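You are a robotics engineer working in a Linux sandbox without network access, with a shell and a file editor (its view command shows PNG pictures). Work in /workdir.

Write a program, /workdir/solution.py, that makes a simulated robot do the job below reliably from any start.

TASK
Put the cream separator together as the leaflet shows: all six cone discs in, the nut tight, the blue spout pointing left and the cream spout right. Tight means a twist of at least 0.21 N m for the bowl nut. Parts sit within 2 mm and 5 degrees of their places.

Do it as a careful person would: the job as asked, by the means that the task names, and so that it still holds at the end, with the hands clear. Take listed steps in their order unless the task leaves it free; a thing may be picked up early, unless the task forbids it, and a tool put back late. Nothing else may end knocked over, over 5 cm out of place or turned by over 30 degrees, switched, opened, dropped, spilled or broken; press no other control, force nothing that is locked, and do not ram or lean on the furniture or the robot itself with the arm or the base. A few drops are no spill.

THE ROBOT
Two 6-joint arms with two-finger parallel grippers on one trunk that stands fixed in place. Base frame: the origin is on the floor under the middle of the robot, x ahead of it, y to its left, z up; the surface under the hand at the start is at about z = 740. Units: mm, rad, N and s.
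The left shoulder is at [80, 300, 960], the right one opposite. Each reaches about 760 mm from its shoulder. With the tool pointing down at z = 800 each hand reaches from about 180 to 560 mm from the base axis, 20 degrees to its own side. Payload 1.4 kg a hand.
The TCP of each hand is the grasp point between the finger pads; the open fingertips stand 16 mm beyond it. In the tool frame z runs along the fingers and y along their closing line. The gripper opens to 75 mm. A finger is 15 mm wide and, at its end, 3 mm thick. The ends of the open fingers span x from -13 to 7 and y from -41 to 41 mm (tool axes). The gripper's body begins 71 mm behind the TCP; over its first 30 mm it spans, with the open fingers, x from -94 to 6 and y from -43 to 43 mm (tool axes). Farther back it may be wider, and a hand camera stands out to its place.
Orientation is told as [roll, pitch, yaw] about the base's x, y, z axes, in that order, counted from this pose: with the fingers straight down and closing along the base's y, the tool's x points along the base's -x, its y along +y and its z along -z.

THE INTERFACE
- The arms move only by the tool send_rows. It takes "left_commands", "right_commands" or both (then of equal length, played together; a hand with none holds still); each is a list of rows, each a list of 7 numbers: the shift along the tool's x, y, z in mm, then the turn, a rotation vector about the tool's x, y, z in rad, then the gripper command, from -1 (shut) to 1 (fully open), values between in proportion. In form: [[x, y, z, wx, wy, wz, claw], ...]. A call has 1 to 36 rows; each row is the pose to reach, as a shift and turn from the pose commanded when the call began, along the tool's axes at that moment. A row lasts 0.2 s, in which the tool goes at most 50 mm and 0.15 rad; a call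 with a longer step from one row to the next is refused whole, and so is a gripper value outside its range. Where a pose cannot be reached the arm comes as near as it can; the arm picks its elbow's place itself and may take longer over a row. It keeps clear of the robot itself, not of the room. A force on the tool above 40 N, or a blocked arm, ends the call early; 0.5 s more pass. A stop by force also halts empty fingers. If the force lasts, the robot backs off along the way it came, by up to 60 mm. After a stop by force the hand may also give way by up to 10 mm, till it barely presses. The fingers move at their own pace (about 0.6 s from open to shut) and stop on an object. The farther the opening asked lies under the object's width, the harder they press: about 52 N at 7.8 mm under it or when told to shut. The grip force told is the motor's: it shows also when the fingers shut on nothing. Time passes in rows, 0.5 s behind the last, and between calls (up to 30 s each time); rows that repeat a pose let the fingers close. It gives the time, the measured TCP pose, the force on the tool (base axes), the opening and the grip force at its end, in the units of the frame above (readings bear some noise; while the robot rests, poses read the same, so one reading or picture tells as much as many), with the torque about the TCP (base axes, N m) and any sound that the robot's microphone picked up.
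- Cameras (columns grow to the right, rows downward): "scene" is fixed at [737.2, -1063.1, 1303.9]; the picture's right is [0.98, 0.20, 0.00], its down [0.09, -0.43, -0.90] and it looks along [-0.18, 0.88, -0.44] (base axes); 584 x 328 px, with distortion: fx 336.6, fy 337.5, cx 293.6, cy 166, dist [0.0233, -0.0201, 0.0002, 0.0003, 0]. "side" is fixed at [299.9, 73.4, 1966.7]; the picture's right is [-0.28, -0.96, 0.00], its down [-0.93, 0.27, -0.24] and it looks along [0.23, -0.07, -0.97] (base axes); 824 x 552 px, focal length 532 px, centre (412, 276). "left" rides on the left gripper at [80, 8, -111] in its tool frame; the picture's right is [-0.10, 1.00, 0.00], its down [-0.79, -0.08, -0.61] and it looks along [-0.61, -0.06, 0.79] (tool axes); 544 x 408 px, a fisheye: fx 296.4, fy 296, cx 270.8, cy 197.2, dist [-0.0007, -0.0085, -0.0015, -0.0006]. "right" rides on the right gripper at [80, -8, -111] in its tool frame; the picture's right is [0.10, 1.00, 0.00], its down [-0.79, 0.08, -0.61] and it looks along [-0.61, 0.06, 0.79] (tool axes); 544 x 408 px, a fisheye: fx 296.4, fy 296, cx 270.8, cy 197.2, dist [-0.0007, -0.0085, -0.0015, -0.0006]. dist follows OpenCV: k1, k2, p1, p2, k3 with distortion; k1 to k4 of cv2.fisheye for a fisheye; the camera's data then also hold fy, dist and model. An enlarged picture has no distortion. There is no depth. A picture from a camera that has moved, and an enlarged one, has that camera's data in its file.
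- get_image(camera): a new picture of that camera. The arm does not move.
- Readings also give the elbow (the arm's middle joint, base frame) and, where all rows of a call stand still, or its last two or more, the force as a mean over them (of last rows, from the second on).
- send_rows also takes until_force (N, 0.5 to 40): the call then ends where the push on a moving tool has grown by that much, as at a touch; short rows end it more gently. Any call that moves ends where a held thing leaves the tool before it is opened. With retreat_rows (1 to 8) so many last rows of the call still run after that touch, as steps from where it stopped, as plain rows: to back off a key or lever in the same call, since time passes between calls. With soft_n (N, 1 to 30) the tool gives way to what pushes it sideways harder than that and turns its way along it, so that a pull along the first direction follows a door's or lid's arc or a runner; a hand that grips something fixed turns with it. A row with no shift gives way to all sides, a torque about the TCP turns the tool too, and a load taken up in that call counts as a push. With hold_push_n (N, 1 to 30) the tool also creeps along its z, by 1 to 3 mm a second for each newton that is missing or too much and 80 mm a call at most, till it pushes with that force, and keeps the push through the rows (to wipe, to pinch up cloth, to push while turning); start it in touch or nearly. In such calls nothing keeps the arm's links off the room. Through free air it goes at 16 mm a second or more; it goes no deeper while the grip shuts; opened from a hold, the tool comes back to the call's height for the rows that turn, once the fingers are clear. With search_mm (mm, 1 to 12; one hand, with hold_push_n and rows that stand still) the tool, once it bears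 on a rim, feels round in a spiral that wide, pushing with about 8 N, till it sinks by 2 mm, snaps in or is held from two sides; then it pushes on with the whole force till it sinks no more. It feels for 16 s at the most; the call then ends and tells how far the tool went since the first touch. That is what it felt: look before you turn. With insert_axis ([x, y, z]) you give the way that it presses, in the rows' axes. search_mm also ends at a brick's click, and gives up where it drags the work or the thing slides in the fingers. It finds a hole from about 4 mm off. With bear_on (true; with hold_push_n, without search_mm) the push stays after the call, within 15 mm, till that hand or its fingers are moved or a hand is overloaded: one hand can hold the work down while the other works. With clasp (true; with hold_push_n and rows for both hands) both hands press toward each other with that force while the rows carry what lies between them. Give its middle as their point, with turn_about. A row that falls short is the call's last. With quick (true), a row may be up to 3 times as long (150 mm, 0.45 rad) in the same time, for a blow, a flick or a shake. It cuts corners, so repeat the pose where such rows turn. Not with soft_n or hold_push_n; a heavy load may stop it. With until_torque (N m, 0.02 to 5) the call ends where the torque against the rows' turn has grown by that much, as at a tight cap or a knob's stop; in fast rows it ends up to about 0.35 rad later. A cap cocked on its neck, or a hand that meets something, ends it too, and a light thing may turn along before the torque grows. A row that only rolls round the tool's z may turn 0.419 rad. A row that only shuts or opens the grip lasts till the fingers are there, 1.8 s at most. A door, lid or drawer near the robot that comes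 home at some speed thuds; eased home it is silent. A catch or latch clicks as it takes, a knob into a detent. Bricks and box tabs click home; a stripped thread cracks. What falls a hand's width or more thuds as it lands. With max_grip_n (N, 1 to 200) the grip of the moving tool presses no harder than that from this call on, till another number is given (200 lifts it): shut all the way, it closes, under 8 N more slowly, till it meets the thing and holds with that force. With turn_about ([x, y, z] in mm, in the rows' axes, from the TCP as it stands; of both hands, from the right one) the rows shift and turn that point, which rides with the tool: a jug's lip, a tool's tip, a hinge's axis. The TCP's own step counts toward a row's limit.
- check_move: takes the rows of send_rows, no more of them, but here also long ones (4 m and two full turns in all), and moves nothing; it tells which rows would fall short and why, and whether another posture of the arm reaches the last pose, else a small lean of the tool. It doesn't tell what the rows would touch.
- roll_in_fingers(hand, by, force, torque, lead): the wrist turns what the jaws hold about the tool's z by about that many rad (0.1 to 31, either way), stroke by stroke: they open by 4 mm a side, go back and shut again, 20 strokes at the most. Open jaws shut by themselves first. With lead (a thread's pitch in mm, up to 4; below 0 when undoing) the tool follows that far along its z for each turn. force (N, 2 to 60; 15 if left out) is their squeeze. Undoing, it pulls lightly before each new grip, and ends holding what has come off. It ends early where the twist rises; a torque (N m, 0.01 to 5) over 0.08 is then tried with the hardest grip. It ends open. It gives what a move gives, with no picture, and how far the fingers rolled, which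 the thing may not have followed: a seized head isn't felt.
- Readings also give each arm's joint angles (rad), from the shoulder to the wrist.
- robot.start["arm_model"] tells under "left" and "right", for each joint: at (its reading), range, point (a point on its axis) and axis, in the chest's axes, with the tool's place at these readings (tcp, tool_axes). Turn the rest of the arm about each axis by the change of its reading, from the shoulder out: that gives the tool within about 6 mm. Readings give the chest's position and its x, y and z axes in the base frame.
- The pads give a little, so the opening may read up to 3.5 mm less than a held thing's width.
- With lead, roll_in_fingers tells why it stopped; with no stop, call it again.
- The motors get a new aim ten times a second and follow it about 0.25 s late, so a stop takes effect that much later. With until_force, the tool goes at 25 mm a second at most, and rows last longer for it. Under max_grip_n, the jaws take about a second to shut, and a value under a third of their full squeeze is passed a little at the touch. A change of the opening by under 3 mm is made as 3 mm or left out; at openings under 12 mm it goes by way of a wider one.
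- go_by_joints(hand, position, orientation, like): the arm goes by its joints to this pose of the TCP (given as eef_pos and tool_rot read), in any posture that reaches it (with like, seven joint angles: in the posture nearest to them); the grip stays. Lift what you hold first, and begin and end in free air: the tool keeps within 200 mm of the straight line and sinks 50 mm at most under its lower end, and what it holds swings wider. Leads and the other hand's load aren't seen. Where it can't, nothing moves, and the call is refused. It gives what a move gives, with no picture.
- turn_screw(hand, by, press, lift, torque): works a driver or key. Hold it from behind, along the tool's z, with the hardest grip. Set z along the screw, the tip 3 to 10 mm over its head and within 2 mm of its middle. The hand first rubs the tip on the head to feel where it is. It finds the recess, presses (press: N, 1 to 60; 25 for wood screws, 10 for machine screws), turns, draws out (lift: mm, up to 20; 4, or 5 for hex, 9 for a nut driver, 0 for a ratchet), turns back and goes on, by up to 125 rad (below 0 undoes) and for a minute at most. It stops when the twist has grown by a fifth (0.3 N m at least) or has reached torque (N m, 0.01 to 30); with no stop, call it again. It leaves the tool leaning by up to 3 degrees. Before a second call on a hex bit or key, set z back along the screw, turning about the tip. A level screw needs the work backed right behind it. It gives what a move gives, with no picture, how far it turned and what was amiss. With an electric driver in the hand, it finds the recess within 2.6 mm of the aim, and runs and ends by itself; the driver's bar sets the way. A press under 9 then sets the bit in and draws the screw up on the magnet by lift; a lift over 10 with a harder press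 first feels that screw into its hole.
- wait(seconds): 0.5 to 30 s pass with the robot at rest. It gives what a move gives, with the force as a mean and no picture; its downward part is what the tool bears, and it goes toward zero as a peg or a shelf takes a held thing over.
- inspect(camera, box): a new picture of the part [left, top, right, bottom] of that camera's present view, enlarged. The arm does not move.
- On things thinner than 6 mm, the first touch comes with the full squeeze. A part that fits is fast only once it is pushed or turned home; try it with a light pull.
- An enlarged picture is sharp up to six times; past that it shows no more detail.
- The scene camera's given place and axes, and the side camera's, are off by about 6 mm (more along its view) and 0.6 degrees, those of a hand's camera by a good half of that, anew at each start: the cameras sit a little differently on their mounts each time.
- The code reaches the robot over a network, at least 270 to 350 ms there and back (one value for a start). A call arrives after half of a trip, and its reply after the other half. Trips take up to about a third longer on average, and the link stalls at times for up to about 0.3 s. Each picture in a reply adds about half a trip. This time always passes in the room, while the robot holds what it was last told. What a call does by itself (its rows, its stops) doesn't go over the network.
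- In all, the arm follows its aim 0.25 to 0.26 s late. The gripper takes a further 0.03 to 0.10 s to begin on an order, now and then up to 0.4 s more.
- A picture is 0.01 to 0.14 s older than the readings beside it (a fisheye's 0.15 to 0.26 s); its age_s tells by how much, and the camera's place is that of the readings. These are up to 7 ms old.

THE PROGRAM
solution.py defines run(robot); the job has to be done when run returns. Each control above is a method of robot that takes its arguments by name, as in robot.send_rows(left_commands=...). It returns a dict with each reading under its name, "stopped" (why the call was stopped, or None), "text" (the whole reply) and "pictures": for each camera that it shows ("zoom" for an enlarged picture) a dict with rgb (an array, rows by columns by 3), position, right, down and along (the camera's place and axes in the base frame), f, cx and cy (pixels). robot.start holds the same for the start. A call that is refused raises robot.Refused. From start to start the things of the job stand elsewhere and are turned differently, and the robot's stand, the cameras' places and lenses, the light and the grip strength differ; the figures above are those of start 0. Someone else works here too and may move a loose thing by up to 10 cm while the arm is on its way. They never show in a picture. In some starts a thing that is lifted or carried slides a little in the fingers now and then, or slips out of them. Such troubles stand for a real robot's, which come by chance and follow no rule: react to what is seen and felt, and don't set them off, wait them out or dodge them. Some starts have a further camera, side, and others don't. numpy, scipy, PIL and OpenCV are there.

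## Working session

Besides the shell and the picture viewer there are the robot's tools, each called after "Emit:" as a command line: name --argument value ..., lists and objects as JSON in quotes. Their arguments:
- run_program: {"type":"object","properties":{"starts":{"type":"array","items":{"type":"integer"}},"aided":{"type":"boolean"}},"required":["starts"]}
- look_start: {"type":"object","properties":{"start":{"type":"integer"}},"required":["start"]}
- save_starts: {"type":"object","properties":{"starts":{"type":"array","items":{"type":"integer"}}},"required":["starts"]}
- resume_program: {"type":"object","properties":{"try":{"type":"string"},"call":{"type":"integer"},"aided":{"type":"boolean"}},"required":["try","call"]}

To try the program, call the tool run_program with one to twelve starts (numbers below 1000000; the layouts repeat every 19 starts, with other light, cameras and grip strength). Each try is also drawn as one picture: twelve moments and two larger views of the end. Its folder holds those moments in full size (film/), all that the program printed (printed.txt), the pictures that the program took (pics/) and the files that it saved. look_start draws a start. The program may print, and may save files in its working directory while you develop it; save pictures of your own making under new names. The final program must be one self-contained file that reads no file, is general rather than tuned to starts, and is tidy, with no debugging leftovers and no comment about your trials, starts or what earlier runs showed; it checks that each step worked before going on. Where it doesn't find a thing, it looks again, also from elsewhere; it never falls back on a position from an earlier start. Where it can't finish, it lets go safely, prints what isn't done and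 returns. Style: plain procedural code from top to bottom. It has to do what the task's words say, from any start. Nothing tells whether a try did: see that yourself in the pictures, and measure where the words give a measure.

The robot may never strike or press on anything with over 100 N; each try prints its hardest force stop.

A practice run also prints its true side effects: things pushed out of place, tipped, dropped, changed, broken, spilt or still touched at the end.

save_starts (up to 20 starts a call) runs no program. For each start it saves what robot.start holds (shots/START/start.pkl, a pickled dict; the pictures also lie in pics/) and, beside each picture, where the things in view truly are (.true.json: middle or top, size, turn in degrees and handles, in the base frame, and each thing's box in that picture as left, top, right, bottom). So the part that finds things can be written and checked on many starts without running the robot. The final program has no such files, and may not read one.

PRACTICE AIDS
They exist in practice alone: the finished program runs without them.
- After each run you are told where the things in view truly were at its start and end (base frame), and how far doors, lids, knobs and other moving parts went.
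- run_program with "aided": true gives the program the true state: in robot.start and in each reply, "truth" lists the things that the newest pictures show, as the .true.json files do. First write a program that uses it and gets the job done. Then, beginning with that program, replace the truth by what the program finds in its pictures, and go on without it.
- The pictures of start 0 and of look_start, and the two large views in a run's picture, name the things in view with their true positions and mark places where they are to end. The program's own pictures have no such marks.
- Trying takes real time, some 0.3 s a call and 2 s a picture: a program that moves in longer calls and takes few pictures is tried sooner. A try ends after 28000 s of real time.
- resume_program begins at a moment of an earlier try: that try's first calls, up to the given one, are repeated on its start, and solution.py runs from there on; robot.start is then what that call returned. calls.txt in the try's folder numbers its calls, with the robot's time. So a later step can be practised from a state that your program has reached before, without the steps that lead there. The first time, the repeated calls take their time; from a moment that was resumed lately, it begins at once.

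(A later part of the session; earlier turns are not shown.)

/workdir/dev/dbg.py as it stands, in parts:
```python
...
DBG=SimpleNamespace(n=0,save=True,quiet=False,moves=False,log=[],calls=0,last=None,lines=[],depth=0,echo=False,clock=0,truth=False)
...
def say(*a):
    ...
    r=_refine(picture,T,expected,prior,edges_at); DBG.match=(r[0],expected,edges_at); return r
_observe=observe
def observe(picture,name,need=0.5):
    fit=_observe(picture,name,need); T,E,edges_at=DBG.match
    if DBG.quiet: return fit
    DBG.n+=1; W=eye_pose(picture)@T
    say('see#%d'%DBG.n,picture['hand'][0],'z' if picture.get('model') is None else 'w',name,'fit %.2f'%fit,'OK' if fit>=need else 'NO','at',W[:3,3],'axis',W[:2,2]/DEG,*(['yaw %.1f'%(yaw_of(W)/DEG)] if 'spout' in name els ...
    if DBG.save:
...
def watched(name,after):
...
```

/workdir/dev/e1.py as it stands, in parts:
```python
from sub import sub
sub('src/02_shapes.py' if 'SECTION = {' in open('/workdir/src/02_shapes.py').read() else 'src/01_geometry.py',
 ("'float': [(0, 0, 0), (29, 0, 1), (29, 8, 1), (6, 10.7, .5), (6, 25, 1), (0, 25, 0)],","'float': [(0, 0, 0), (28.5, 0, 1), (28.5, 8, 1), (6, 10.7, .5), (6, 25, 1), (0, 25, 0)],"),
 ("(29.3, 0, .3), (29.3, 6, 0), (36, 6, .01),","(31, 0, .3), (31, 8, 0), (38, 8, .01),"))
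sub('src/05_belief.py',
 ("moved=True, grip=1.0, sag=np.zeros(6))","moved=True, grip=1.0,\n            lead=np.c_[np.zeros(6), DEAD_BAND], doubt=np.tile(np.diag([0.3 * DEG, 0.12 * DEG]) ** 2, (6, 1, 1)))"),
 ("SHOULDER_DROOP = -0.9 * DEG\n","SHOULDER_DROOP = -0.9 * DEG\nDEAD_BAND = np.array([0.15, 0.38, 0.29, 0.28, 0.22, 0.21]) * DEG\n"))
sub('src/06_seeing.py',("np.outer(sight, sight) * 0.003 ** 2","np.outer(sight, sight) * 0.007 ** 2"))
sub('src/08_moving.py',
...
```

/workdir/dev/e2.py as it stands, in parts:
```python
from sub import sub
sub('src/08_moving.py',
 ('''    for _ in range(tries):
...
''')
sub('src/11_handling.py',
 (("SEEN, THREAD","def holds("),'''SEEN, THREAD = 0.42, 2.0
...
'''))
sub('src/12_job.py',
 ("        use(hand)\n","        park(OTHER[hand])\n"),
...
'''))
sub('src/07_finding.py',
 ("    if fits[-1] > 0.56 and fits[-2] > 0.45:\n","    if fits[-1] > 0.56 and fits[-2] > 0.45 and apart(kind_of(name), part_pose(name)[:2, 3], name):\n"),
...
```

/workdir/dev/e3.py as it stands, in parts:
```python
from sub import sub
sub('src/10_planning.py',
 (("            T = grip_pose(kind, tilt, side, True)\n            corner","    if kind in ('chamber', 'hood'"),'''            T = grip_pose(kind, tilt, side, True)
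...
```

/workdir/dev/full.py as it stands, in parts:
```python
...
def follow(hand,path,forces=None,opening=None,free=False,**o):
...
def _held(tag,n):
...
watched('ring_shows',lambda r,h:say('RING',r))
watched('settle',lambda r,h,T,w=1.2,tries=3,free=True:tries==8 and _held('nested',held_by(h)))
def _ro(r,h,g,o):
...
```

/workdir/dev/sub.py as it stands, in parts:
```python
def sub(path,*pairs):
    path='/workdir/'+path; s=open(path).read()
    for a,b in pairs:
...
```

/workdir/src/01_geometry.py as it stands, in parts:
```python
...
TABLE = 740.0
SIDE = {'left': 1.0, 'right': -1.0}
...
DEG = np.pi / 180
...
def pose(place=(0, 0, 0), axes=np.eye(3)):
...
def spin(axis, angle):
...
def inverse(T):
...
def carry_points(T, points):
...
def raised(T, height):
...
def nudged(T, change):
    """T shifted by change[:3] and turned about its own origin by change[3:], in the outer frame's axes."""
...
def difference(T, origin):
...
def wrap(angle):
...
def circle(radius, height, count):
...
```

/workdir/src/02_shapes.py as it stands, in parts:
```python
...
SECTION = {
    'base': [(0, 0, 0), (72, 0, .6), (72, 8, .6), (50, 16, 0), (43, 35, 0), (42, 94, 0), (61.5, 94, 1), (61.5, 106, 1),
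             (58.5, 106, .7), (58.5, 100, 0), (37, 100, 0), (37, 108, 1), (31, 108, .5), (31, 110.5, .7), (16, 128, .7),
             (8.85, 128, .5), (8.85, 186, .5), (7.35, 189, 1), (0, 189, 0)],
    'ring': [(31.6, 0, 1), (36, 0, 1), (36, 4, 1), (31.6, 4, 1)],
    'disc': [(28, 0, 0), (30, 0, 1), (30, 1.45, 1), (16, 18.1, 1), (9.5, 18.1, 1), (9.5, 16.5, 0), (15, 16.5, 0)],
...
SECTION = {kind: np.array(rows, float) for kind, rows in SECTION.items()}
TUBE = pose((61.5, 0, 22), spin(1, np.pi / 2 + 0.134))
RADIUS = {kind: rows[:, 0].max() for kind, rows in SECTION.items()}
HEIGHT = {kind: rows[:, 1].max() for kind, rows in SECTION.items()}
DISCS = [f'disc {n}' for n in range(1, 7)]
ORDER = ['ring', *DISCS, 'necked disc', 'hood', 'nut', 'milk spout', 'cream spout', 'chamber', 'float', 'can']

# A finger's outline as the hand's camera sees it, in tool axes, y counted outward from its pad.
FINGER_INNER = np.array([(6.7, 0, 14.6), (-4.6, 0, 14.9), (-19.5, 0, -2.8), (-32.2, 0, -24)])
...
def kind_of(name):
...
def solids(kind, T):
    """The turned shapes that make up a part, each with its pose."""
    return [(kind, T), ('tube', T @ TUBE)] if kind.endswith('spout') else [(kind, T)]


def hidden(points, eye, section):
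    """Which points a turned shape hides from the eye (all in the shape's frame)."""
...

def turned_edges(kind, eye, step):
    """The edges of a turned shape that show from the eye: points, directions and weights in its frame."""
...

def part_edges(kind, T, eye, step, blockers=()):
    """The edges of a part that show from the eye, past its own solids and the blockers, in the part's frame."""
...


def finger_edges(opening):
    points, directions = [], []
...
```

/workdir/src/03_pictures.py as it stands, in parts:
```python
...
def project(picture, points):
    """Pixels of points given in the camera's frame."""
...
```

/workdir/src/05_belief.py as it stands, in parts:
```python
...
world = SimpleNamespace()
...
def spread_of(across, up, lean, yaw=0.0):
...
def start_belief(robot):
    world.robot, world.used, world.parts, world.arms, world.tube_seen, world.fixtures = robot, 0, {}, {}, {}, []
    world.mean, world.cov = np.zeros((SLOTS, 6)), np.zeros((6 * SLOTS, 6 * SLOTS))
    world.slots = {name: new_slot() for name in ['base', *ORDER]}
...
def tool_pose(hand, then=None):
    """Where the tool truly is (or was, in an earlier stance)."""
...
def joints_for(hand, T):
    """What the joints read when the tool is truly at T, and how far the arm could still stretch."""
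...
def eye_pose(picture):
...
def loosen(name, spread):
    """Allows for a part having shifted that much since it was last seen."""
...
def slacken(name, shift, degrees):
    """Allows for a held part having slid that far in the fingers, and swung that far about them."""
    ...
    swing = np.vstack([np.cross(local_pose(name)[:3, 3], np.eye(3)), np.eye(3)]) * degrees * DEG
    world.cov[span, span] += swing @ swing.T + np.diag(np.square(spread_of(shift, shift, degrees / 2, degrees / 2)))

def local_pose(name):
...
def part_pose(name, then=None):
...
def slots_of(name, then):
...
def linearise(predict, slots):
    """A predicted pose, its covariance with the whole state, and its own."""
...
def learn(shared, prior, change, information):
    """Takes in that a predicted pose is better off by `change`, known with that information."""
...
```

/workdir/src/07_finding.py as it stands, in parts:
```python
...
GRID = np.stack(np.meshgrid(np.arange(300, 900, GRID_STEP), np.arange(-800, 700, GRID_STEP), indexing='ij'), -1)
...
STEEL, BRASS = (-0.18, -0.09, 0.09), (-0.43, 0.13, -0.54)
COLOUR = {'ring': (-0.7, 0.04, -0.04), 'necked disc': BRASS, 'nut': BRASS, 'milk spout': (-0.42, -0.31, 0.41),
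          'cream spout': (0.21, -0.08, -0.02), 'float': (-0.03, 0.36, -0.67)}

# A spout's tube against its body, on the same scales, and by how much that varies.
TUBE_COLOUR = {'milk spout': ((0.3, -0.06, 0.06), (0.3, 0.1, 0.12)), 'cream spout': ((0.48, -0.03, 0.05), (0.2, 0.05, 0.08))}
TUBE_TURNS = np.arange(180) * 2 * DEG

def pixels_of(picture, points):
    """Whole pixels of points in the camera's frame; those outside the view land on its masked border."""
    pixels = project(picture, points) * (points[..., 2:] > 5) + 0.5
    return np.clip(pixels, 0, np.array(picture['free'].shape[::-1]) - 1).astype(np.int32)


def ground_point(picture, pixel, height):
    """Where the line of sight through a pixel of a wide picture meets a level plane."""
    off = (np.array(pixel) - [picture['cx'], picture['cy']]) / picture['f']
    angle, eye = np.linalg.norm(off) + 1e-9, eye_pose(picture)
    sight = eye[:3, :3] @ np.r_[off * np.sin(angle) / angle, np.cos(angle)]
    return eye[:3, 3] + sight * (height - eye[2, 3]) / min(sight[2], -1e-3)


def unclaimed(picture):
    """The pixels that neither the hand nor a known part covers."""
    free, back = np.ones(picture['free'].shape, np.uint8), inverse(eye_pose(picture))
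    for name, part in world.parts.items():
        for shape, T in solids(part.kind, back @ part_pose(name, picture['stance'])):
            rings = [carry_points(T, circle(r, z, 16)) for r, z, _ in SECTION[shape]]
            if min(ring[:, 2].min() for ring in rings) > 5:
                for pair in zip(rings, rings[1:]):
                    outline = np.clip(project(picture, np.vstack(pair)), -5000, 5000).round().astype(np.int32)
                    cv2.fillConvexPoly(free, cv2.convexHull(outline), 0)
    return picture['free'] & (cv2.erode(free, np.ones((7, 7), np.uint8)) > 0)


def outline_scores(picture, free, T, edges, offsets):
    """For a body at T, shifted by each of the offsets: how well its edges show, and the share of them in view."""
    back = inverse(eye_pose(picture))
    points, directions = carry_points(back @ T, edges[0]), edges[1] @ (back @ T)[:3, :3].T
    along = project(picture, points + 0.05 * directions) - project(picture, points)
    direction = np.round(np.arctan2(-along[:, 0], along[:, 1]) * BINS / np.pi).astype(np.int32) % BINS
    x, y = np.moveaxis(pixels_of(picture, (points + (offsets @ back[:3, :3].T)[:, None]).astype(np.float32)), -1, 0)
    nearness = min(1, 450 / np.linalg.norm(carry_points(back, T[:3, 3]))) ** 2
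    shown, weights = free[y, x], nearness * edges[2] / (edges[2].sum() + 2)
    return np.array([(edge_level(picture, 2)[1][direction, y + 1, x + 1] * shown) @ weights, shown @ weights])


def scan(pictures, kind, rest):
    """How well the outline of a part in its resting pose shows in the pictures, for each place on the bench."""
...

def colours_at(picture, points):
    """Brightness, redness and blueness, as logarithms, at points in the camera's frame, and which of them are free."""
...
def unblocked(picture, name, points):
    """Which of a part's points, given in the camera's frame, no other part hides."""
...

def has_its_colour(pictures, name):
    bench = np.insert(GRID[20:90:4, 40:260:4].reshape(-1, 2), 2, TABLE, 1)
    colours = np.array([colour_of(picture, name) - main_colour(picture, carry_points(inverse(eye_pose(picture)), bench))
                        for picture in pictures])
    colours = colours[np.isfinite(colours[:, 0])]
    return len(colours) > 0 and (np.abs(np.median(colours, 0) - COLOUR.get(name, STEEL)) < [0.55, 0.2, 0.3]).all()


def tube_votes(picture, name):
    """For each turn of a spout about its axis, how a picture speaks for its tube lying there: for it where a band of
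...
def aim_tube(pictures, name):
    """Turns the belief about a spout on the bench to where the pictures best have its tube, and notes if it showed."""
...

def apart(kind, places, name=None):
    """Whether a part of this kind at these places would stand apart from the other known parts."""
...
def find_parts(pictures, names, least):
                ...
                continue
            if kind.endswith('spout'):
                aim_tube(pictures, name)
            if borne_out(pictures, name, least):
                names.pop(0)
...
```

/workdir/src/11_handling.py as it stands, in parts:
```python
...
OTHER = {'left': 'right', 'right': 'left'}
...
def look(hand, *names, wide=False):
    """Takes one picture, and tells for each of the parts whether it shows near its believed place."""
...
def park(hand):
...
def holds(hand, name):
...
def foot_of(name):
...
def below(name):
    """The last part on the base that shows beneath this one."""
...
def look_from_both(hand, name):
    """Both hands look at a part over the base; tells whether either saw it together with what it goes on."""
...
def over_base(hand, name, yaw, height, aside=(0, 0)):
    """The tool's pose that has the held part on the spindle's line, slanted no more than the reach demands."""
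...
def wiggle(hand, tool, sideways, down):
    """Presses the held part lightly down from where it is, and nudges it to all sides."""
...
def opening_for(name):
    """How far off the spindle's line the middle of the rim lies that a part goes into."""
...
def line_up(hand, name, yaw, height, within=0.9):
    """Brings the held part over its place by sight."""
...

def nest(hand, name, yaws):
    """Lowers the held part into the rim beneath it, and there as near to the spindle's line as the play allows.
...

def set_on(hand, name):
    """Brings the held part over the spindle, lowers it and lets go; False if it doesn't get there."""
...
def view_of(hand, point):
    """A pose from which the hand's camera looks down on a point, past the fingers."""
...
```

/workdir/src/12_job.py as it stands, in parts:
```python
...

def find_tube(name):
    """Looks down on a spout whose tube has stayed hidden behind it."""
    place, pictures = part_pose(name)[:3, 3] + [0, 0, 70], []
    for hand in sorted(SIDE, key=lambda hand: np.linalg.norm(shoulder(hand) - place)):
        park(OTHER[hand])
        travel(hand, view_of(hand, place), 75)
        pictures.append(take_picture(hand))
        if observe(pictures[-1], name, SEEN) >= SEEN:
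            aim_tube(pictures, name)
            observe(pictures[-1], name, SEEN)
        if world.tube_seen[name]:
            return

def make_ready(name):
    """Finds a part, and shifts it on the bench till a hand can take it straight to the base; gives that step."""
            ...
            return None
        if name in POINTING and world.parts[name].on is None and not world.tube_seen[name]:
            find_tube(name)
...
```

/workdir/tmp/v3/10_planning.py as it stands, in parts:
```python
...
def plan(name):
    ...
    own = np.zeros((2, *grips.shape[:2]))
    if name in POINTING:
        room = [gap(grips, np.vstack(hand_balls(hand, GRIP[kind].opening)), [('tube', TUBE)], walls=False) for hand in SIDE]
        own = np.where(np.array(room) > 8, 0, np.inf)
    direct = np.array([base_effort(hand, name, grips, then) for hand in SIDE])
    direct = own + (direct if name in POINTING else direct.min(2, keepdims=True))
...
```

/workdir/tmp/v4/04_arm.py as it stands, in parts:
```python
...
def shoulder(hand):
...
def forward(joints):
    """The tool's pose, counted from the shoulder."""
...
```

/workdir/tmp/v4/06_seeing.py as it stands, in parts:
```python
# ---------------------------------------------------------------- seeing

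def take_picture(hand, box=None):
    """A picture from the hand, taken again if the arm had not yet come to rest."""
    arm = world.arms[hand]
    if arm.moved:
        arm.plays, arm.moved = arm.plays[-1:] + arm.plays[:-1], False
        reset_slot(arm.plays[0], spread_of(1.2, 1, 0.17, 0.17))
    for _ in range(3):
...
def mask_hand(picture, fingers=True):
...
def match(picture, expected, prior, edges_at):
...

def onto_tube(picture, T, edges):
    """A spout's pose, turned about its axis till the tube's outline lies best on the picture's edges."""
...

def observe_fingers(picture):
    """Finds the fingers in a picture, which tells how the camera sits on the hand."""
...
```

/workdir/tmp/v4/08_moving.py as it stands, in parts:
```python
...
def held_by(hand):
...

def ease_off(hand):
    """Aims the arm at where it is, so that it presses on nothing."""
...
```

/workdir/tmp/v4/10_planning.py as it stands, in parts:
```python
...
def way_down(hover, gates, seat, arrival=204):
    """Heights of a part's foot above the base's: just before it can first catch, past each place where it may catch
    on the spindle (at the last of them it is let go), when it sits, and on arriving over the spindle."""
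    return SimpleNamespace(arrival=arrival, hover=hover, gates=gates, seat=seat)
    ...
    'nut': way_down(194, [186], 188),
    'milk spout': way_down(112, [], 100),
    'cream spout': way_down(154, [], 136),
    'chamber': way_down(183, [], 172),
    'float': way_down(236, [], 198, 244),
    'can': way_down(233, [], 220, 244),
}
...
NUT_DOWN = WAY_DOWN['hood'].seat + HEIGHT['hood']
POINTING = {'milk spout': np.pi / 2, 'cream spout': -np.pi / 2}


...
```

```bash
cd /workdir/dev && cat > /tmp/e.py <<'E'
from sub import sub
def cut(f,a,b,new):
    s=open('/workdir/'+f).read(); i=s.index(a); j=s.index(b,i); open('/workdir/'+f,'w').write(s[:i]+new+s[j:])
cut('src/02_shapes.py','def part_edges','def finger_edges','''def part_edges(kind, shape, T, step, blockers):
    """The edges of one of a part's solids that show past its other solid and the blockers, in the part's frame.
    T and the blockers' poses are in the camera's frame."""
    local = dict(solids(kind, np.eye(4)))[shape]
    points, directions, weights = turned_edges(shape, inverse(T @ local)[:3, 3], step)
    shown = unblocked(0.998 * carry_points(T @ local, points), [s for s in solids(kind, T) if s[0] != shape] + blockers)
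    return carry_points(local, points[shown]), directions[shown] @ local[:3, :3].T, weights[shown]


''')
sub('src/02_shapes.py',('def turned_edges(','''def unblocked(points, blockers):
    """Which points none of the turned shapes hides (points and poses in the camera's frame)."""
    shown = np.ones(len(points), bool)
    for shape, T in blockers:
        shown &= ~hidden(carry_points(inverse(T), points), inverse(T)[:3, 3], SECTION[shape])
    return shown


def turned_edges('''))
cut('src/06_seeing.py','def onto_tube','def observe_fingers','''def seen_pose(picture, name):
    """A part's believed pose in the frame of a picture's camera."""
    return inverse(eye_pose(picture)) @ part_pose(name, picture['stance'])


def blockers_of(name, picture):
    """The solids of other parts that may stand between the camera and this one, in the camera's frame."""
    sight, found = carry_points(seen_pose(picture, name), [0, 0, HEIGHT[world.parts[name].kind] / 2]), []
    for other, part in world.parts.items():
        T = seen_pose(picture, other)
        along = np.clip(T[:3, 3] @ sight / (sight @ sight), 0, 1)
        size = RADIUS[world.parts[name].kind] + RADIUS[part.kind] + HEIGHT[part.kind] + 75 * (other in POINTING)
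        if other != name and np.linalg.norm(T[:3, 3] - along * sight) < size + 20:
            found += solids(part.kind, T)
    return found


def observe_solid(picture, name, shape, need):
    """The share of a solid's outline that shows near its believed place; if that is enough, learns from it."""
    hand, then, blockers = picture['hand'], picture['stance'], blockers_of(name, picture)
    expected, shared, prior = linearise(lambda: seen_pose(picture, name),
                                        slots_of(name, then) | slots_of(hand, then) | {world.arms[hand].lens})

    def edges_at(T, pixels):
        return part_edges(kind_of(name), shape, T, pixels * np.linalg.norm(T[:3, 3]) / picture['f'], blockers)

    size = np.median(np.r_[np.hypot(*edges_at(expected, 7)[0][:, :2].T), RADIUS[shape]])
    depth = np.r_[expected[:3, 3], 0, 0, 0] * max(0.007, 0.25 / size)
    prior = prior + np.diag(np.square([0.1] * 3 + [0.25 * DEG] * 3)) + np.outer(depth, depth)
    T, information, fit = match(picture, expected, prior, edges_at)
    if fit >= need:
        learn(shared, prior, difference(T, expected), information)
    return fit


def observe(picture, name, need=0.5):
    """Looks for a part's body, and then, by its colour first, for a spout's tube; gives the body's fit.
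    The tube is sought far from its believed place only if it plainly isn't there."""
    if 'free' not in picture:
        mask_hand(picture)
    fit = observe_solid(picture, name, kind_of(name), need)
    if fit >= need and name in POINTING:
        votes = tube_votes(picture, name)
        votes *= (votes[0] < -0.2) | (np.abs(TUBE_TURNS) < 11 * DEG)
        if votes.max() > 0.4:
            if votes[0] < 0.5 * votes.max():
                turn_spout(name, votes)
            world.tube_seen.add(name)
            observe_solid(picture, name, 'tube', 0.45)
    return fit


''')
cut('src/07_finding.py','def colours_at','def apart(','''def has_its_colour(pictures, name):
    bench = np.insert(GRID[20:90:4, 40:260:4].reshape(-1, 2), 2, TABLE, 1)
    colours = np.array([colour_of(picture, name) - main_colour(picture, carry_points(inverse(eye_pose(picture)), bench))
                        for picture in pictures])
    colours = colours[np.isfinite(colours[:, 0])]
    return len(colours) > 0 and (np.abs(np.median(colours, 0) - COLOUR.get(name, STEEL)) < [0.55, 0.2, 0.3]).all()


''')
cut('src/07_finding.py','''
# A spout's tube against''','def ground_point','\n\n')
sub('src/07_finding.py',("""            if kind.endswith('spout'):
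                aim_tube(pictures, name)
""","""            if name in POINTING:
                world.tube_seen.discard(name)
                turn_spout(name, sum(tube_votes(picture, name) for picture in pictures))
"""),("""    free, back = np.ones(picture['free'].shape, np.uint8), inverse(eye_pose(picture))
""","""    free = np.ones(picture['free'].shape, np.uint8)
"""),("solids(part.kind, back @ part_pose(name, picture['stance']))","solids(part.kind, seen_pose(picture, name))"))
sub('src/06_seeing.py',('def observe_fingers','''@@'''))
s=open('/workdir/src/06_seeing.py').read().replace('@@','def observe_fingers')
s=s.replace('def observe_solid(','''def pixels_of(picture, points):
    """Whole pixels of points in the camera's frame; those outside the view land on its masked border."""
    pixels = project(picture, points) * (points[..., 2:] > 5) + 0.5
    return np.clip(pixels, 0, np.array(picture['free'].shape[::-1]) - 1).astype(np.int32)


def colours_at(picture, points):
    """Brightness, redness and blueness, as logarithms, at points in the camera's frame, and which of them are free."""
    x, y = pixels_of(picture, points).T
    red, green, blue = 2 * np.log(picture['soft'][y, x]).T
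    return np.c_[green, red - green, blue - green], picture['free'][y, x]


def main_colour(picture, points):
    colours, free = colours_at(picture, points)
    return np.median(colours[free], 0) if free.sum() >= 10 else np.full(3, np.nan)


def colour_of(picture, name):
    """The colour of a part's body; not a number if it is hidden."""
    T, section = seen_pose(picture, name), SECTION[kind_of(name)]
    points = np.vstack([circle(r, z, 16) for r, z, _ in (section + np.roll(section, -1, 0)) / 2])
    points = 0.996 * carry_points(T, points)
    return main_colour(picture, points[unblocked(points, [(kind_of(name), T)] + blockers_of(name, picture))])


def tube_votes(picture, name):
    """For each turn of a spout about its axis, how a picture speaks for its tube lying there: for it where a band of
    the spout's colour stands out, against it where another colour shows, and neither way where it would be hidden."""
    T = seen_pose(picture, name)
    tubes = T @ pose(axes=spin(2, TUBE_TURNS)) @ TUBE
    lines = carry_points(tubes, np.linspace([0, 0, 10], [0, 0, 68], 12))
    points, across = lines.reshape(-1, 3), np.cross(tubes[:, None, :3, 2], lines).reshape(-1, 3)
    across *= 11 / np.linalg.norm(across, axis=1, keepdims=True)
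    (middle, free), *sides = [colours_at(picture, points + k * across) for k in (0, 1, -1)]
    shown = free & unblocked(2 * points, [(name, T)]) & unblocked(points, blockers_of(name, picture))
    lighter, tolerance = TUBE_COLOUR[name]
    unlike = np.sum(((middle - colour_of(picture, name) - lighter) / tolerance) ** 2, 1)
    band = np.min([1 - np.exp(-np.sum(((side - middle) / tolerance) ** 2, 1)) for side, _ in sides], 0)
    votes = np.nan_to_num(shown * (np.exp(-unlike / 4) * band - 0.5 * np.clip(unlike / 4 - 1, 0, 1)))
    return votes.reshape(len(TUBE_TURNS), -1).mean(1) * min(1, 500 / np.linalg.norm(T[:3, 3])) ** 2


def turn_spout(name, votes):
    """Turns the belief about a spout to where the votes have its tube."""
    best = np.argmax(gaussian_filter1d(votes, 1, mode='wrap') + 0.2 * gaussian_filter1d(votes, 8, mode='wrap'))
    world.parts[name].T = world.parts[name].T @ pose(axes=spin(2, TUBE_TURNS[best]))
    loosen(name, spread_of(0, 0, 0, 4))


def observe_solid(''')
s=s.replace('''# ---------------------------------------------------------------- seeing
''','''# ---------------------------------------------------------------- seeing

# A spout's tube against its body, in brightness, redness and blueness, and by how much that varies.
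TUBE_COLOUR = {'milk spout': ((0.3, -0.06, 0.06), (0.3, 0.1, 0.12)),
               'cream spout': ((0.48, -0.03, 0.05), (0.2, 0.05, 0.08))}
TUBE_TURNS = wrap(np.arange(180) * 2 * DEG)

''')
open('/workdir/src/06_seeing.py','w').write(s)
sub('src/10_planning.py',("POINTING = {'milk spout': np.pi / 2, 'cream spout': -np.pi / 2}\n",""),
("""    'milk spout': way_down(112, [], 100),
    'cream spout': way_down(154, [], 136),
    'chamber': way_down(183, [], 172),
    'float': way_down(236, [], 198, 244),
    'can': way_down(233, [], 220, 244),""","""    'milk spout': way_down(109.5, [], 100),
    'cream spout': way_down(145.5, [], 136),
    'chamber': way_down(181.5, [], 172),
    'float': way_down(203, [], 198, 240),
    'can': way_down(231.5, [], 220, 244),"""),
("""    \"\"\"Heights of a part's foot above the base's: just before it can first catch, past each place where it may catch
    on the spindle (at the last of them it is let go), when it sits, and on arriving over the spindle.\"\"\"""",
"""    \"\"\"Heights of a part's foot above the base's: where it is lined up for the last time, past each place where it may
    catch on the spindle (at the last of them it is let go), when it sits, and on arriving over the spindle.\"\"\""""))
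sub('src/02_shapes.py',("'chamber', 'float', 'can']\n","'chamber', 'float', 'can']\nPOINTING = {'milk spout': np.pi / 2, 'cream spout': -np.pi / 2}\n"),
("if kind.endswith('spout') else","if kind in POINTING else"))
sub('src/05_belief.py',("""    world.robot, world.used, world.parts, world.arms, world.tube_seen, world.fixtures = robot, 0, {}, {}, {}, []
""","""    world.robot, world.used, world.parts, world.arms, world.tube_seen, world.fixtures = robot, 0, {}, {}, set(), []
"""),("spread_of(shift, shift, degrees / 2, degrees / 2)","spread_of(shift, shift, 0)"))
cut('src/12_job.py','def find_tube','def make_ready','''def find_tube(name):
    """Looks down on a spout whose tube has stayed hidden behind it."""
    place = part_pose(name)[:3, 3] + [0, 0, 70]
    for hand in sorted(SIDE, key=lambda hand: np.linalg.norm(shoulder(hand) - place)):
        if name not in world.tube_seen:
            park(OTHER[hand])
            travel(hand, view_of(hand, place), 75)
            look(hand, name, wide=True)


''')
sub('src/12_job.py',(" and not world.tube_seen[name]:",":"))
sub('src/08_moving.py',('def ease_off(','''def dip(hand, T):
    """Comes down on a pose from a little above it, the same way each time."""
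    top = raised(T, 9)
    follow(hand, eased(tool_pose(hand), top, 10) + [top] * 2 + eased(top, T, 6))


def sink(hand, depth):
    """Goes on down after a dip with the joints led as they are, which keeps the line best."""
    arm, T = world.arms[hand], tool_pose(hand)
    here, there = (forward(joints_for(hand, raised(T, height))[0]) for height in (0, -depth))
    aims = eased(arm.aim, nudged(arm.aim, difference(there, here)), 6)
    send(hand, aims + aims[-1:] * 3)


def ease_off('''))
cut('src/11_handling.py','def nest(','def set_on(','''def poise(hand, name, yaw, inward, aside):
    """Brings the held part to just over the rim beneath it, or that much inward of its middle and aside. The arm
    misses by much the same whenever it comes the same way, so each dip is aimed off by the mean miss so far."""
    def goal():
        middle = opening_for(name)
        place = middle * max(0, 1 - inward / (np.linalg.norm(middle) + 1e-9)) + aside
        return over_base(hand, name, yaw, WAY_DOWN[name].hover, place)

    def on_line(within):
        error = difference(part_pose(name), goal() @ local_pose(name))
        return np.linalg.norm(error[:2]) < within and error[2] < 3 and np.linalg.norm(error[3:]) < 1.2 * DEG

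    lead = np.zeros(6)
    for count in range(1, 13):
        dip(hand, nudged(goal(), lead))
        lead -= np.clip(difference(tool_pose(hand), goal()) / min(count, 3), -5, 5)
        if count == 1 or on_line(0.4 + 0.03 * count):
            slacken(name, 0.5, 0.5)
            look_from_both(hand, name)
            if on_line(0.5 + 0.04 * count) or not holds(hand, name):
                return


def nest(hand, name, yaws):
    """Lowers the held part into the rim beneath it, as near to the spindle's line as the play allows.
    Feet and rims are not quite round, so a part that catches is lifted and tried turned by a few degrees."""
    down = WAY_DOWN[name]
    line_up(hand, name, yaws[0], down.arrival, 1.2)
    for attempt, yaw in enumerate(np.resize(yaws, 8)):
        aside = 0.6 * (attempt > 1) * np.array([np.cos(2.4 * attempt), np.sin(2.4 * attempt)])
        poise(hand, name, yaw, 3 if name == 'float' else 0.5 * (attempt == 0), aside)
        sink(hand, foot_of(name) - down.seat + 0.5)
        if foot_of(name) > down.seat + 1:
            sink(hand, 2.5)
        if foot_of(name) > down.seat + 2.5 and attempt > 1:
            wiggle(hand, over_base(hand, name, yaw, foot_of(name), opening_for(name)), 0.5, 0.8)
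        slacken(name, 0.5, 0.7)
        loosen(below(name)[0] if name != 'milk spout' else name, spread_of(0.4, 0, 0))
        look_from_both(hand, name)
        if foot_of(name) < down.seat + 2.5 or not holds(hand, name):
            return
        sink(hand, -8)


''')
E
PYTHONPATH=. python /tmp/e.py
python - <<'E'
s=open('dbg.py').read()
s=s.replace("_observe=observe\ndef observe(picture,name,need=0.5):\n    fit=_observe(picture,name,need)","_observe=observe_solid\ndef observe_solid(picture,name,shape,need):\n    fit=_observe(picture,name,shape,need)").replace("'w',name,'fit %.2f'","'w',name+'-tube'*(shape=='tube'),'fit %.2f'")
open('dbg.py','w').write(s)
s=open('full.py').read()
s=s.replace("watched('settle',lambda r,h,T,w=1.2,tries=3,free=True:tries==8 and _held('nested',held_by(h)))","watched('dip',lambda r,h,T:_held('dip',held_by(h)))\nwatched('poise',lambda r,h,n,*a:(_held('poised',n),say('opening',opening_for(n))))\nwatched('sink',lambda r,h,d:_held('sunk %.0f'%d,held_by(h)))\nwatched('turn_spout',lambda r,n,v:DBG.quiet or say('TURNED',n,v.argmax()*2,'%.2f %.2f'%(v.max(),v[0])))")
open('full.py','w').write(s)
E
grep -n "blockers_of\|part_edges\|endswith" ../src/*.py | cut -c1-120; (python det6.py 0 & python det6.py 1; wait) 2>&1 | cut -c1-150
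```

```text
../src/02_shapes.py:113:def part_edges(kind, shape, T, step, blockers):
../src/06_seeing.py:85:def blockers_of(name, picture):
../src/06_seeing.py:120:    return main_colour(picture, points[unblocked(points, [(kind_of(name), T)] + blockers_of(name
../src/06_seeing.py:132:    shown = free & unblocked(2 * points, [(name, T)]) & unblocked(points, blockers_of(name, pict
../src/06_seeing.py:149:    hand, then, blockers = picture['hand'], picture['stance'], blockers_of(name, picture)
../src/06_seeing.py:154:        return part_edges(kind_of(name), shape, T, pixels * np.linalg.norm(T[:3, 3]) / picture['
Traceback (most recent call last):
  File "/workdir/dev/det6.py", line 9, in <module>
    if m or err[w]>9 or not all(world.tube_seen.values()): print(s,ok,'missing',m,'worst',w,'%.1f'%err[w],'time',round(time.time()-t0),world.tube_seen
                                ^^^^^^^^^^^^^^^^^^^^^^
AttributeError: 'set' object has no attribute 'values'
Traceback (most recent call last):
  File "/workdir/dev/det6.py", line 9, in <module>
    if m or err[w]>9 or not all(world.tube_seen.values()): print(s,ok,'missing',m,'worst',w,'%.1f'%err[w],'time',round(time.time()-t0),world.tube_seen
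                                ^^^^^^^^^^^^^^^^^^^^^^
AttributeError: 'set' object has no attribute 'values'
```

```bash
cd /workdir; wc -l src/*.py; ls dev runs | tail -120 | tr '\n' ' '; cat dev/det6.py
```

```text
   88 src/01_geometry.py
  134 src/02_shapes.py
  148 src/03_pictures.py
   41 src/04_arm.py
  161 src/05_belief.py
  206 src/06_seeing.py
  144 src/07_finding.py
  127 src/08_moving.py
  140 src/09_room.py
  244 src/10_planning.py
  442 src/11_handling.py
  117 src/12_job.py
 1992 total
x2.py x3.py x4.py x5.py x6.py x7.py x8.py x9.py y1.py y2.py y3.py y4.py y5.py y6.py y7.py  runs: 002_start0 004_start17 007_start0 008_start0 009_start0 010_start0 010_start4 010_start9 011_start0 012_start0 013_start0 013_start3 014_start5 015_start5 016_start5 017_start5 018_start5 019_start5 020_start5 021_start5 022_start5 023_start5 024_start5 025_start19 025_start20 025_start21 025_start22 025_start23 025_start24 025_start25 025_start26 025_start27 025_start28 025_start29 025_start30 026_start31 026_start32 026_start33 026_start34 026_start35 026_start36 026_start37 027_start34 028_start0 028_start6 029_start0 029_start21 029_start26 029_start32 029_start33 029_start34 029_start35 029_start36 029_start37 029_start6 030_start38 030_start39 030_start41 030_start42 030_start43 030_start46 030_start48 030_start50 031_start41 032_start41 033_start39 034_start39 035_start38 035_start39 035_start40 035_start43 035_start47 035_start48 035_start50 035_start55 036_start50 037_start50 038_start55 039_start30 040_start30 041_start30 041_start49 042_start30 043_start60 043_start61 043_start63 043_start64 043_start65 043_start68 043_start70 043_start71 043_start72 043_start73 043_start75 044_start61 044_start68 044_start70 044_start71 044_start72 044_start77 044_start83 044_start85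 045_start0 exec(open('tub1.py').read().split("if __name__=='__main__':\n  runs=all")[0])
runs=all_runs(); todo=sorted(runs)[int(sys.argv[1])::2] if len(sys.argv)==2 else map(int,sys.argv[2:])
for s in todo:
    pics=replay2(runs[s]); true=layout(s%19); t0=time.time(); ok=find_base(pics); find_missing(pics); err={}
    for n in world.parts:
        if n!='base':
            P=part_pose(n); T=min([T for k,T in true if k==kind_of(n)],key=lambda T:np.linalg.norm(T[:3,3]-P[:3,3])); err[n]=np.linalg.norm(T[:3,3]-P[:3,3])+('spout' in n)*abs(wrap(yaw_of(P)-yaw_of(T)))/DEG
    w=max(err,key=err.get); m=[n for n in ORDER if n not in world.parts]
    if m or err[w]>9 or not all(world.tube_seen.values()): print(s,ok,'missing',m,'worst',w,'%.1f'%err[w],'time',round(time.time()-t0),world.tube_seen,flush=True)
import resource; print('peak MB',resource.getrusage(0).ru_maxrss/1024,'time',round(time.time()-t0),pics[0]['thin'].dtype,pics[0]['direction'].dtype)
```

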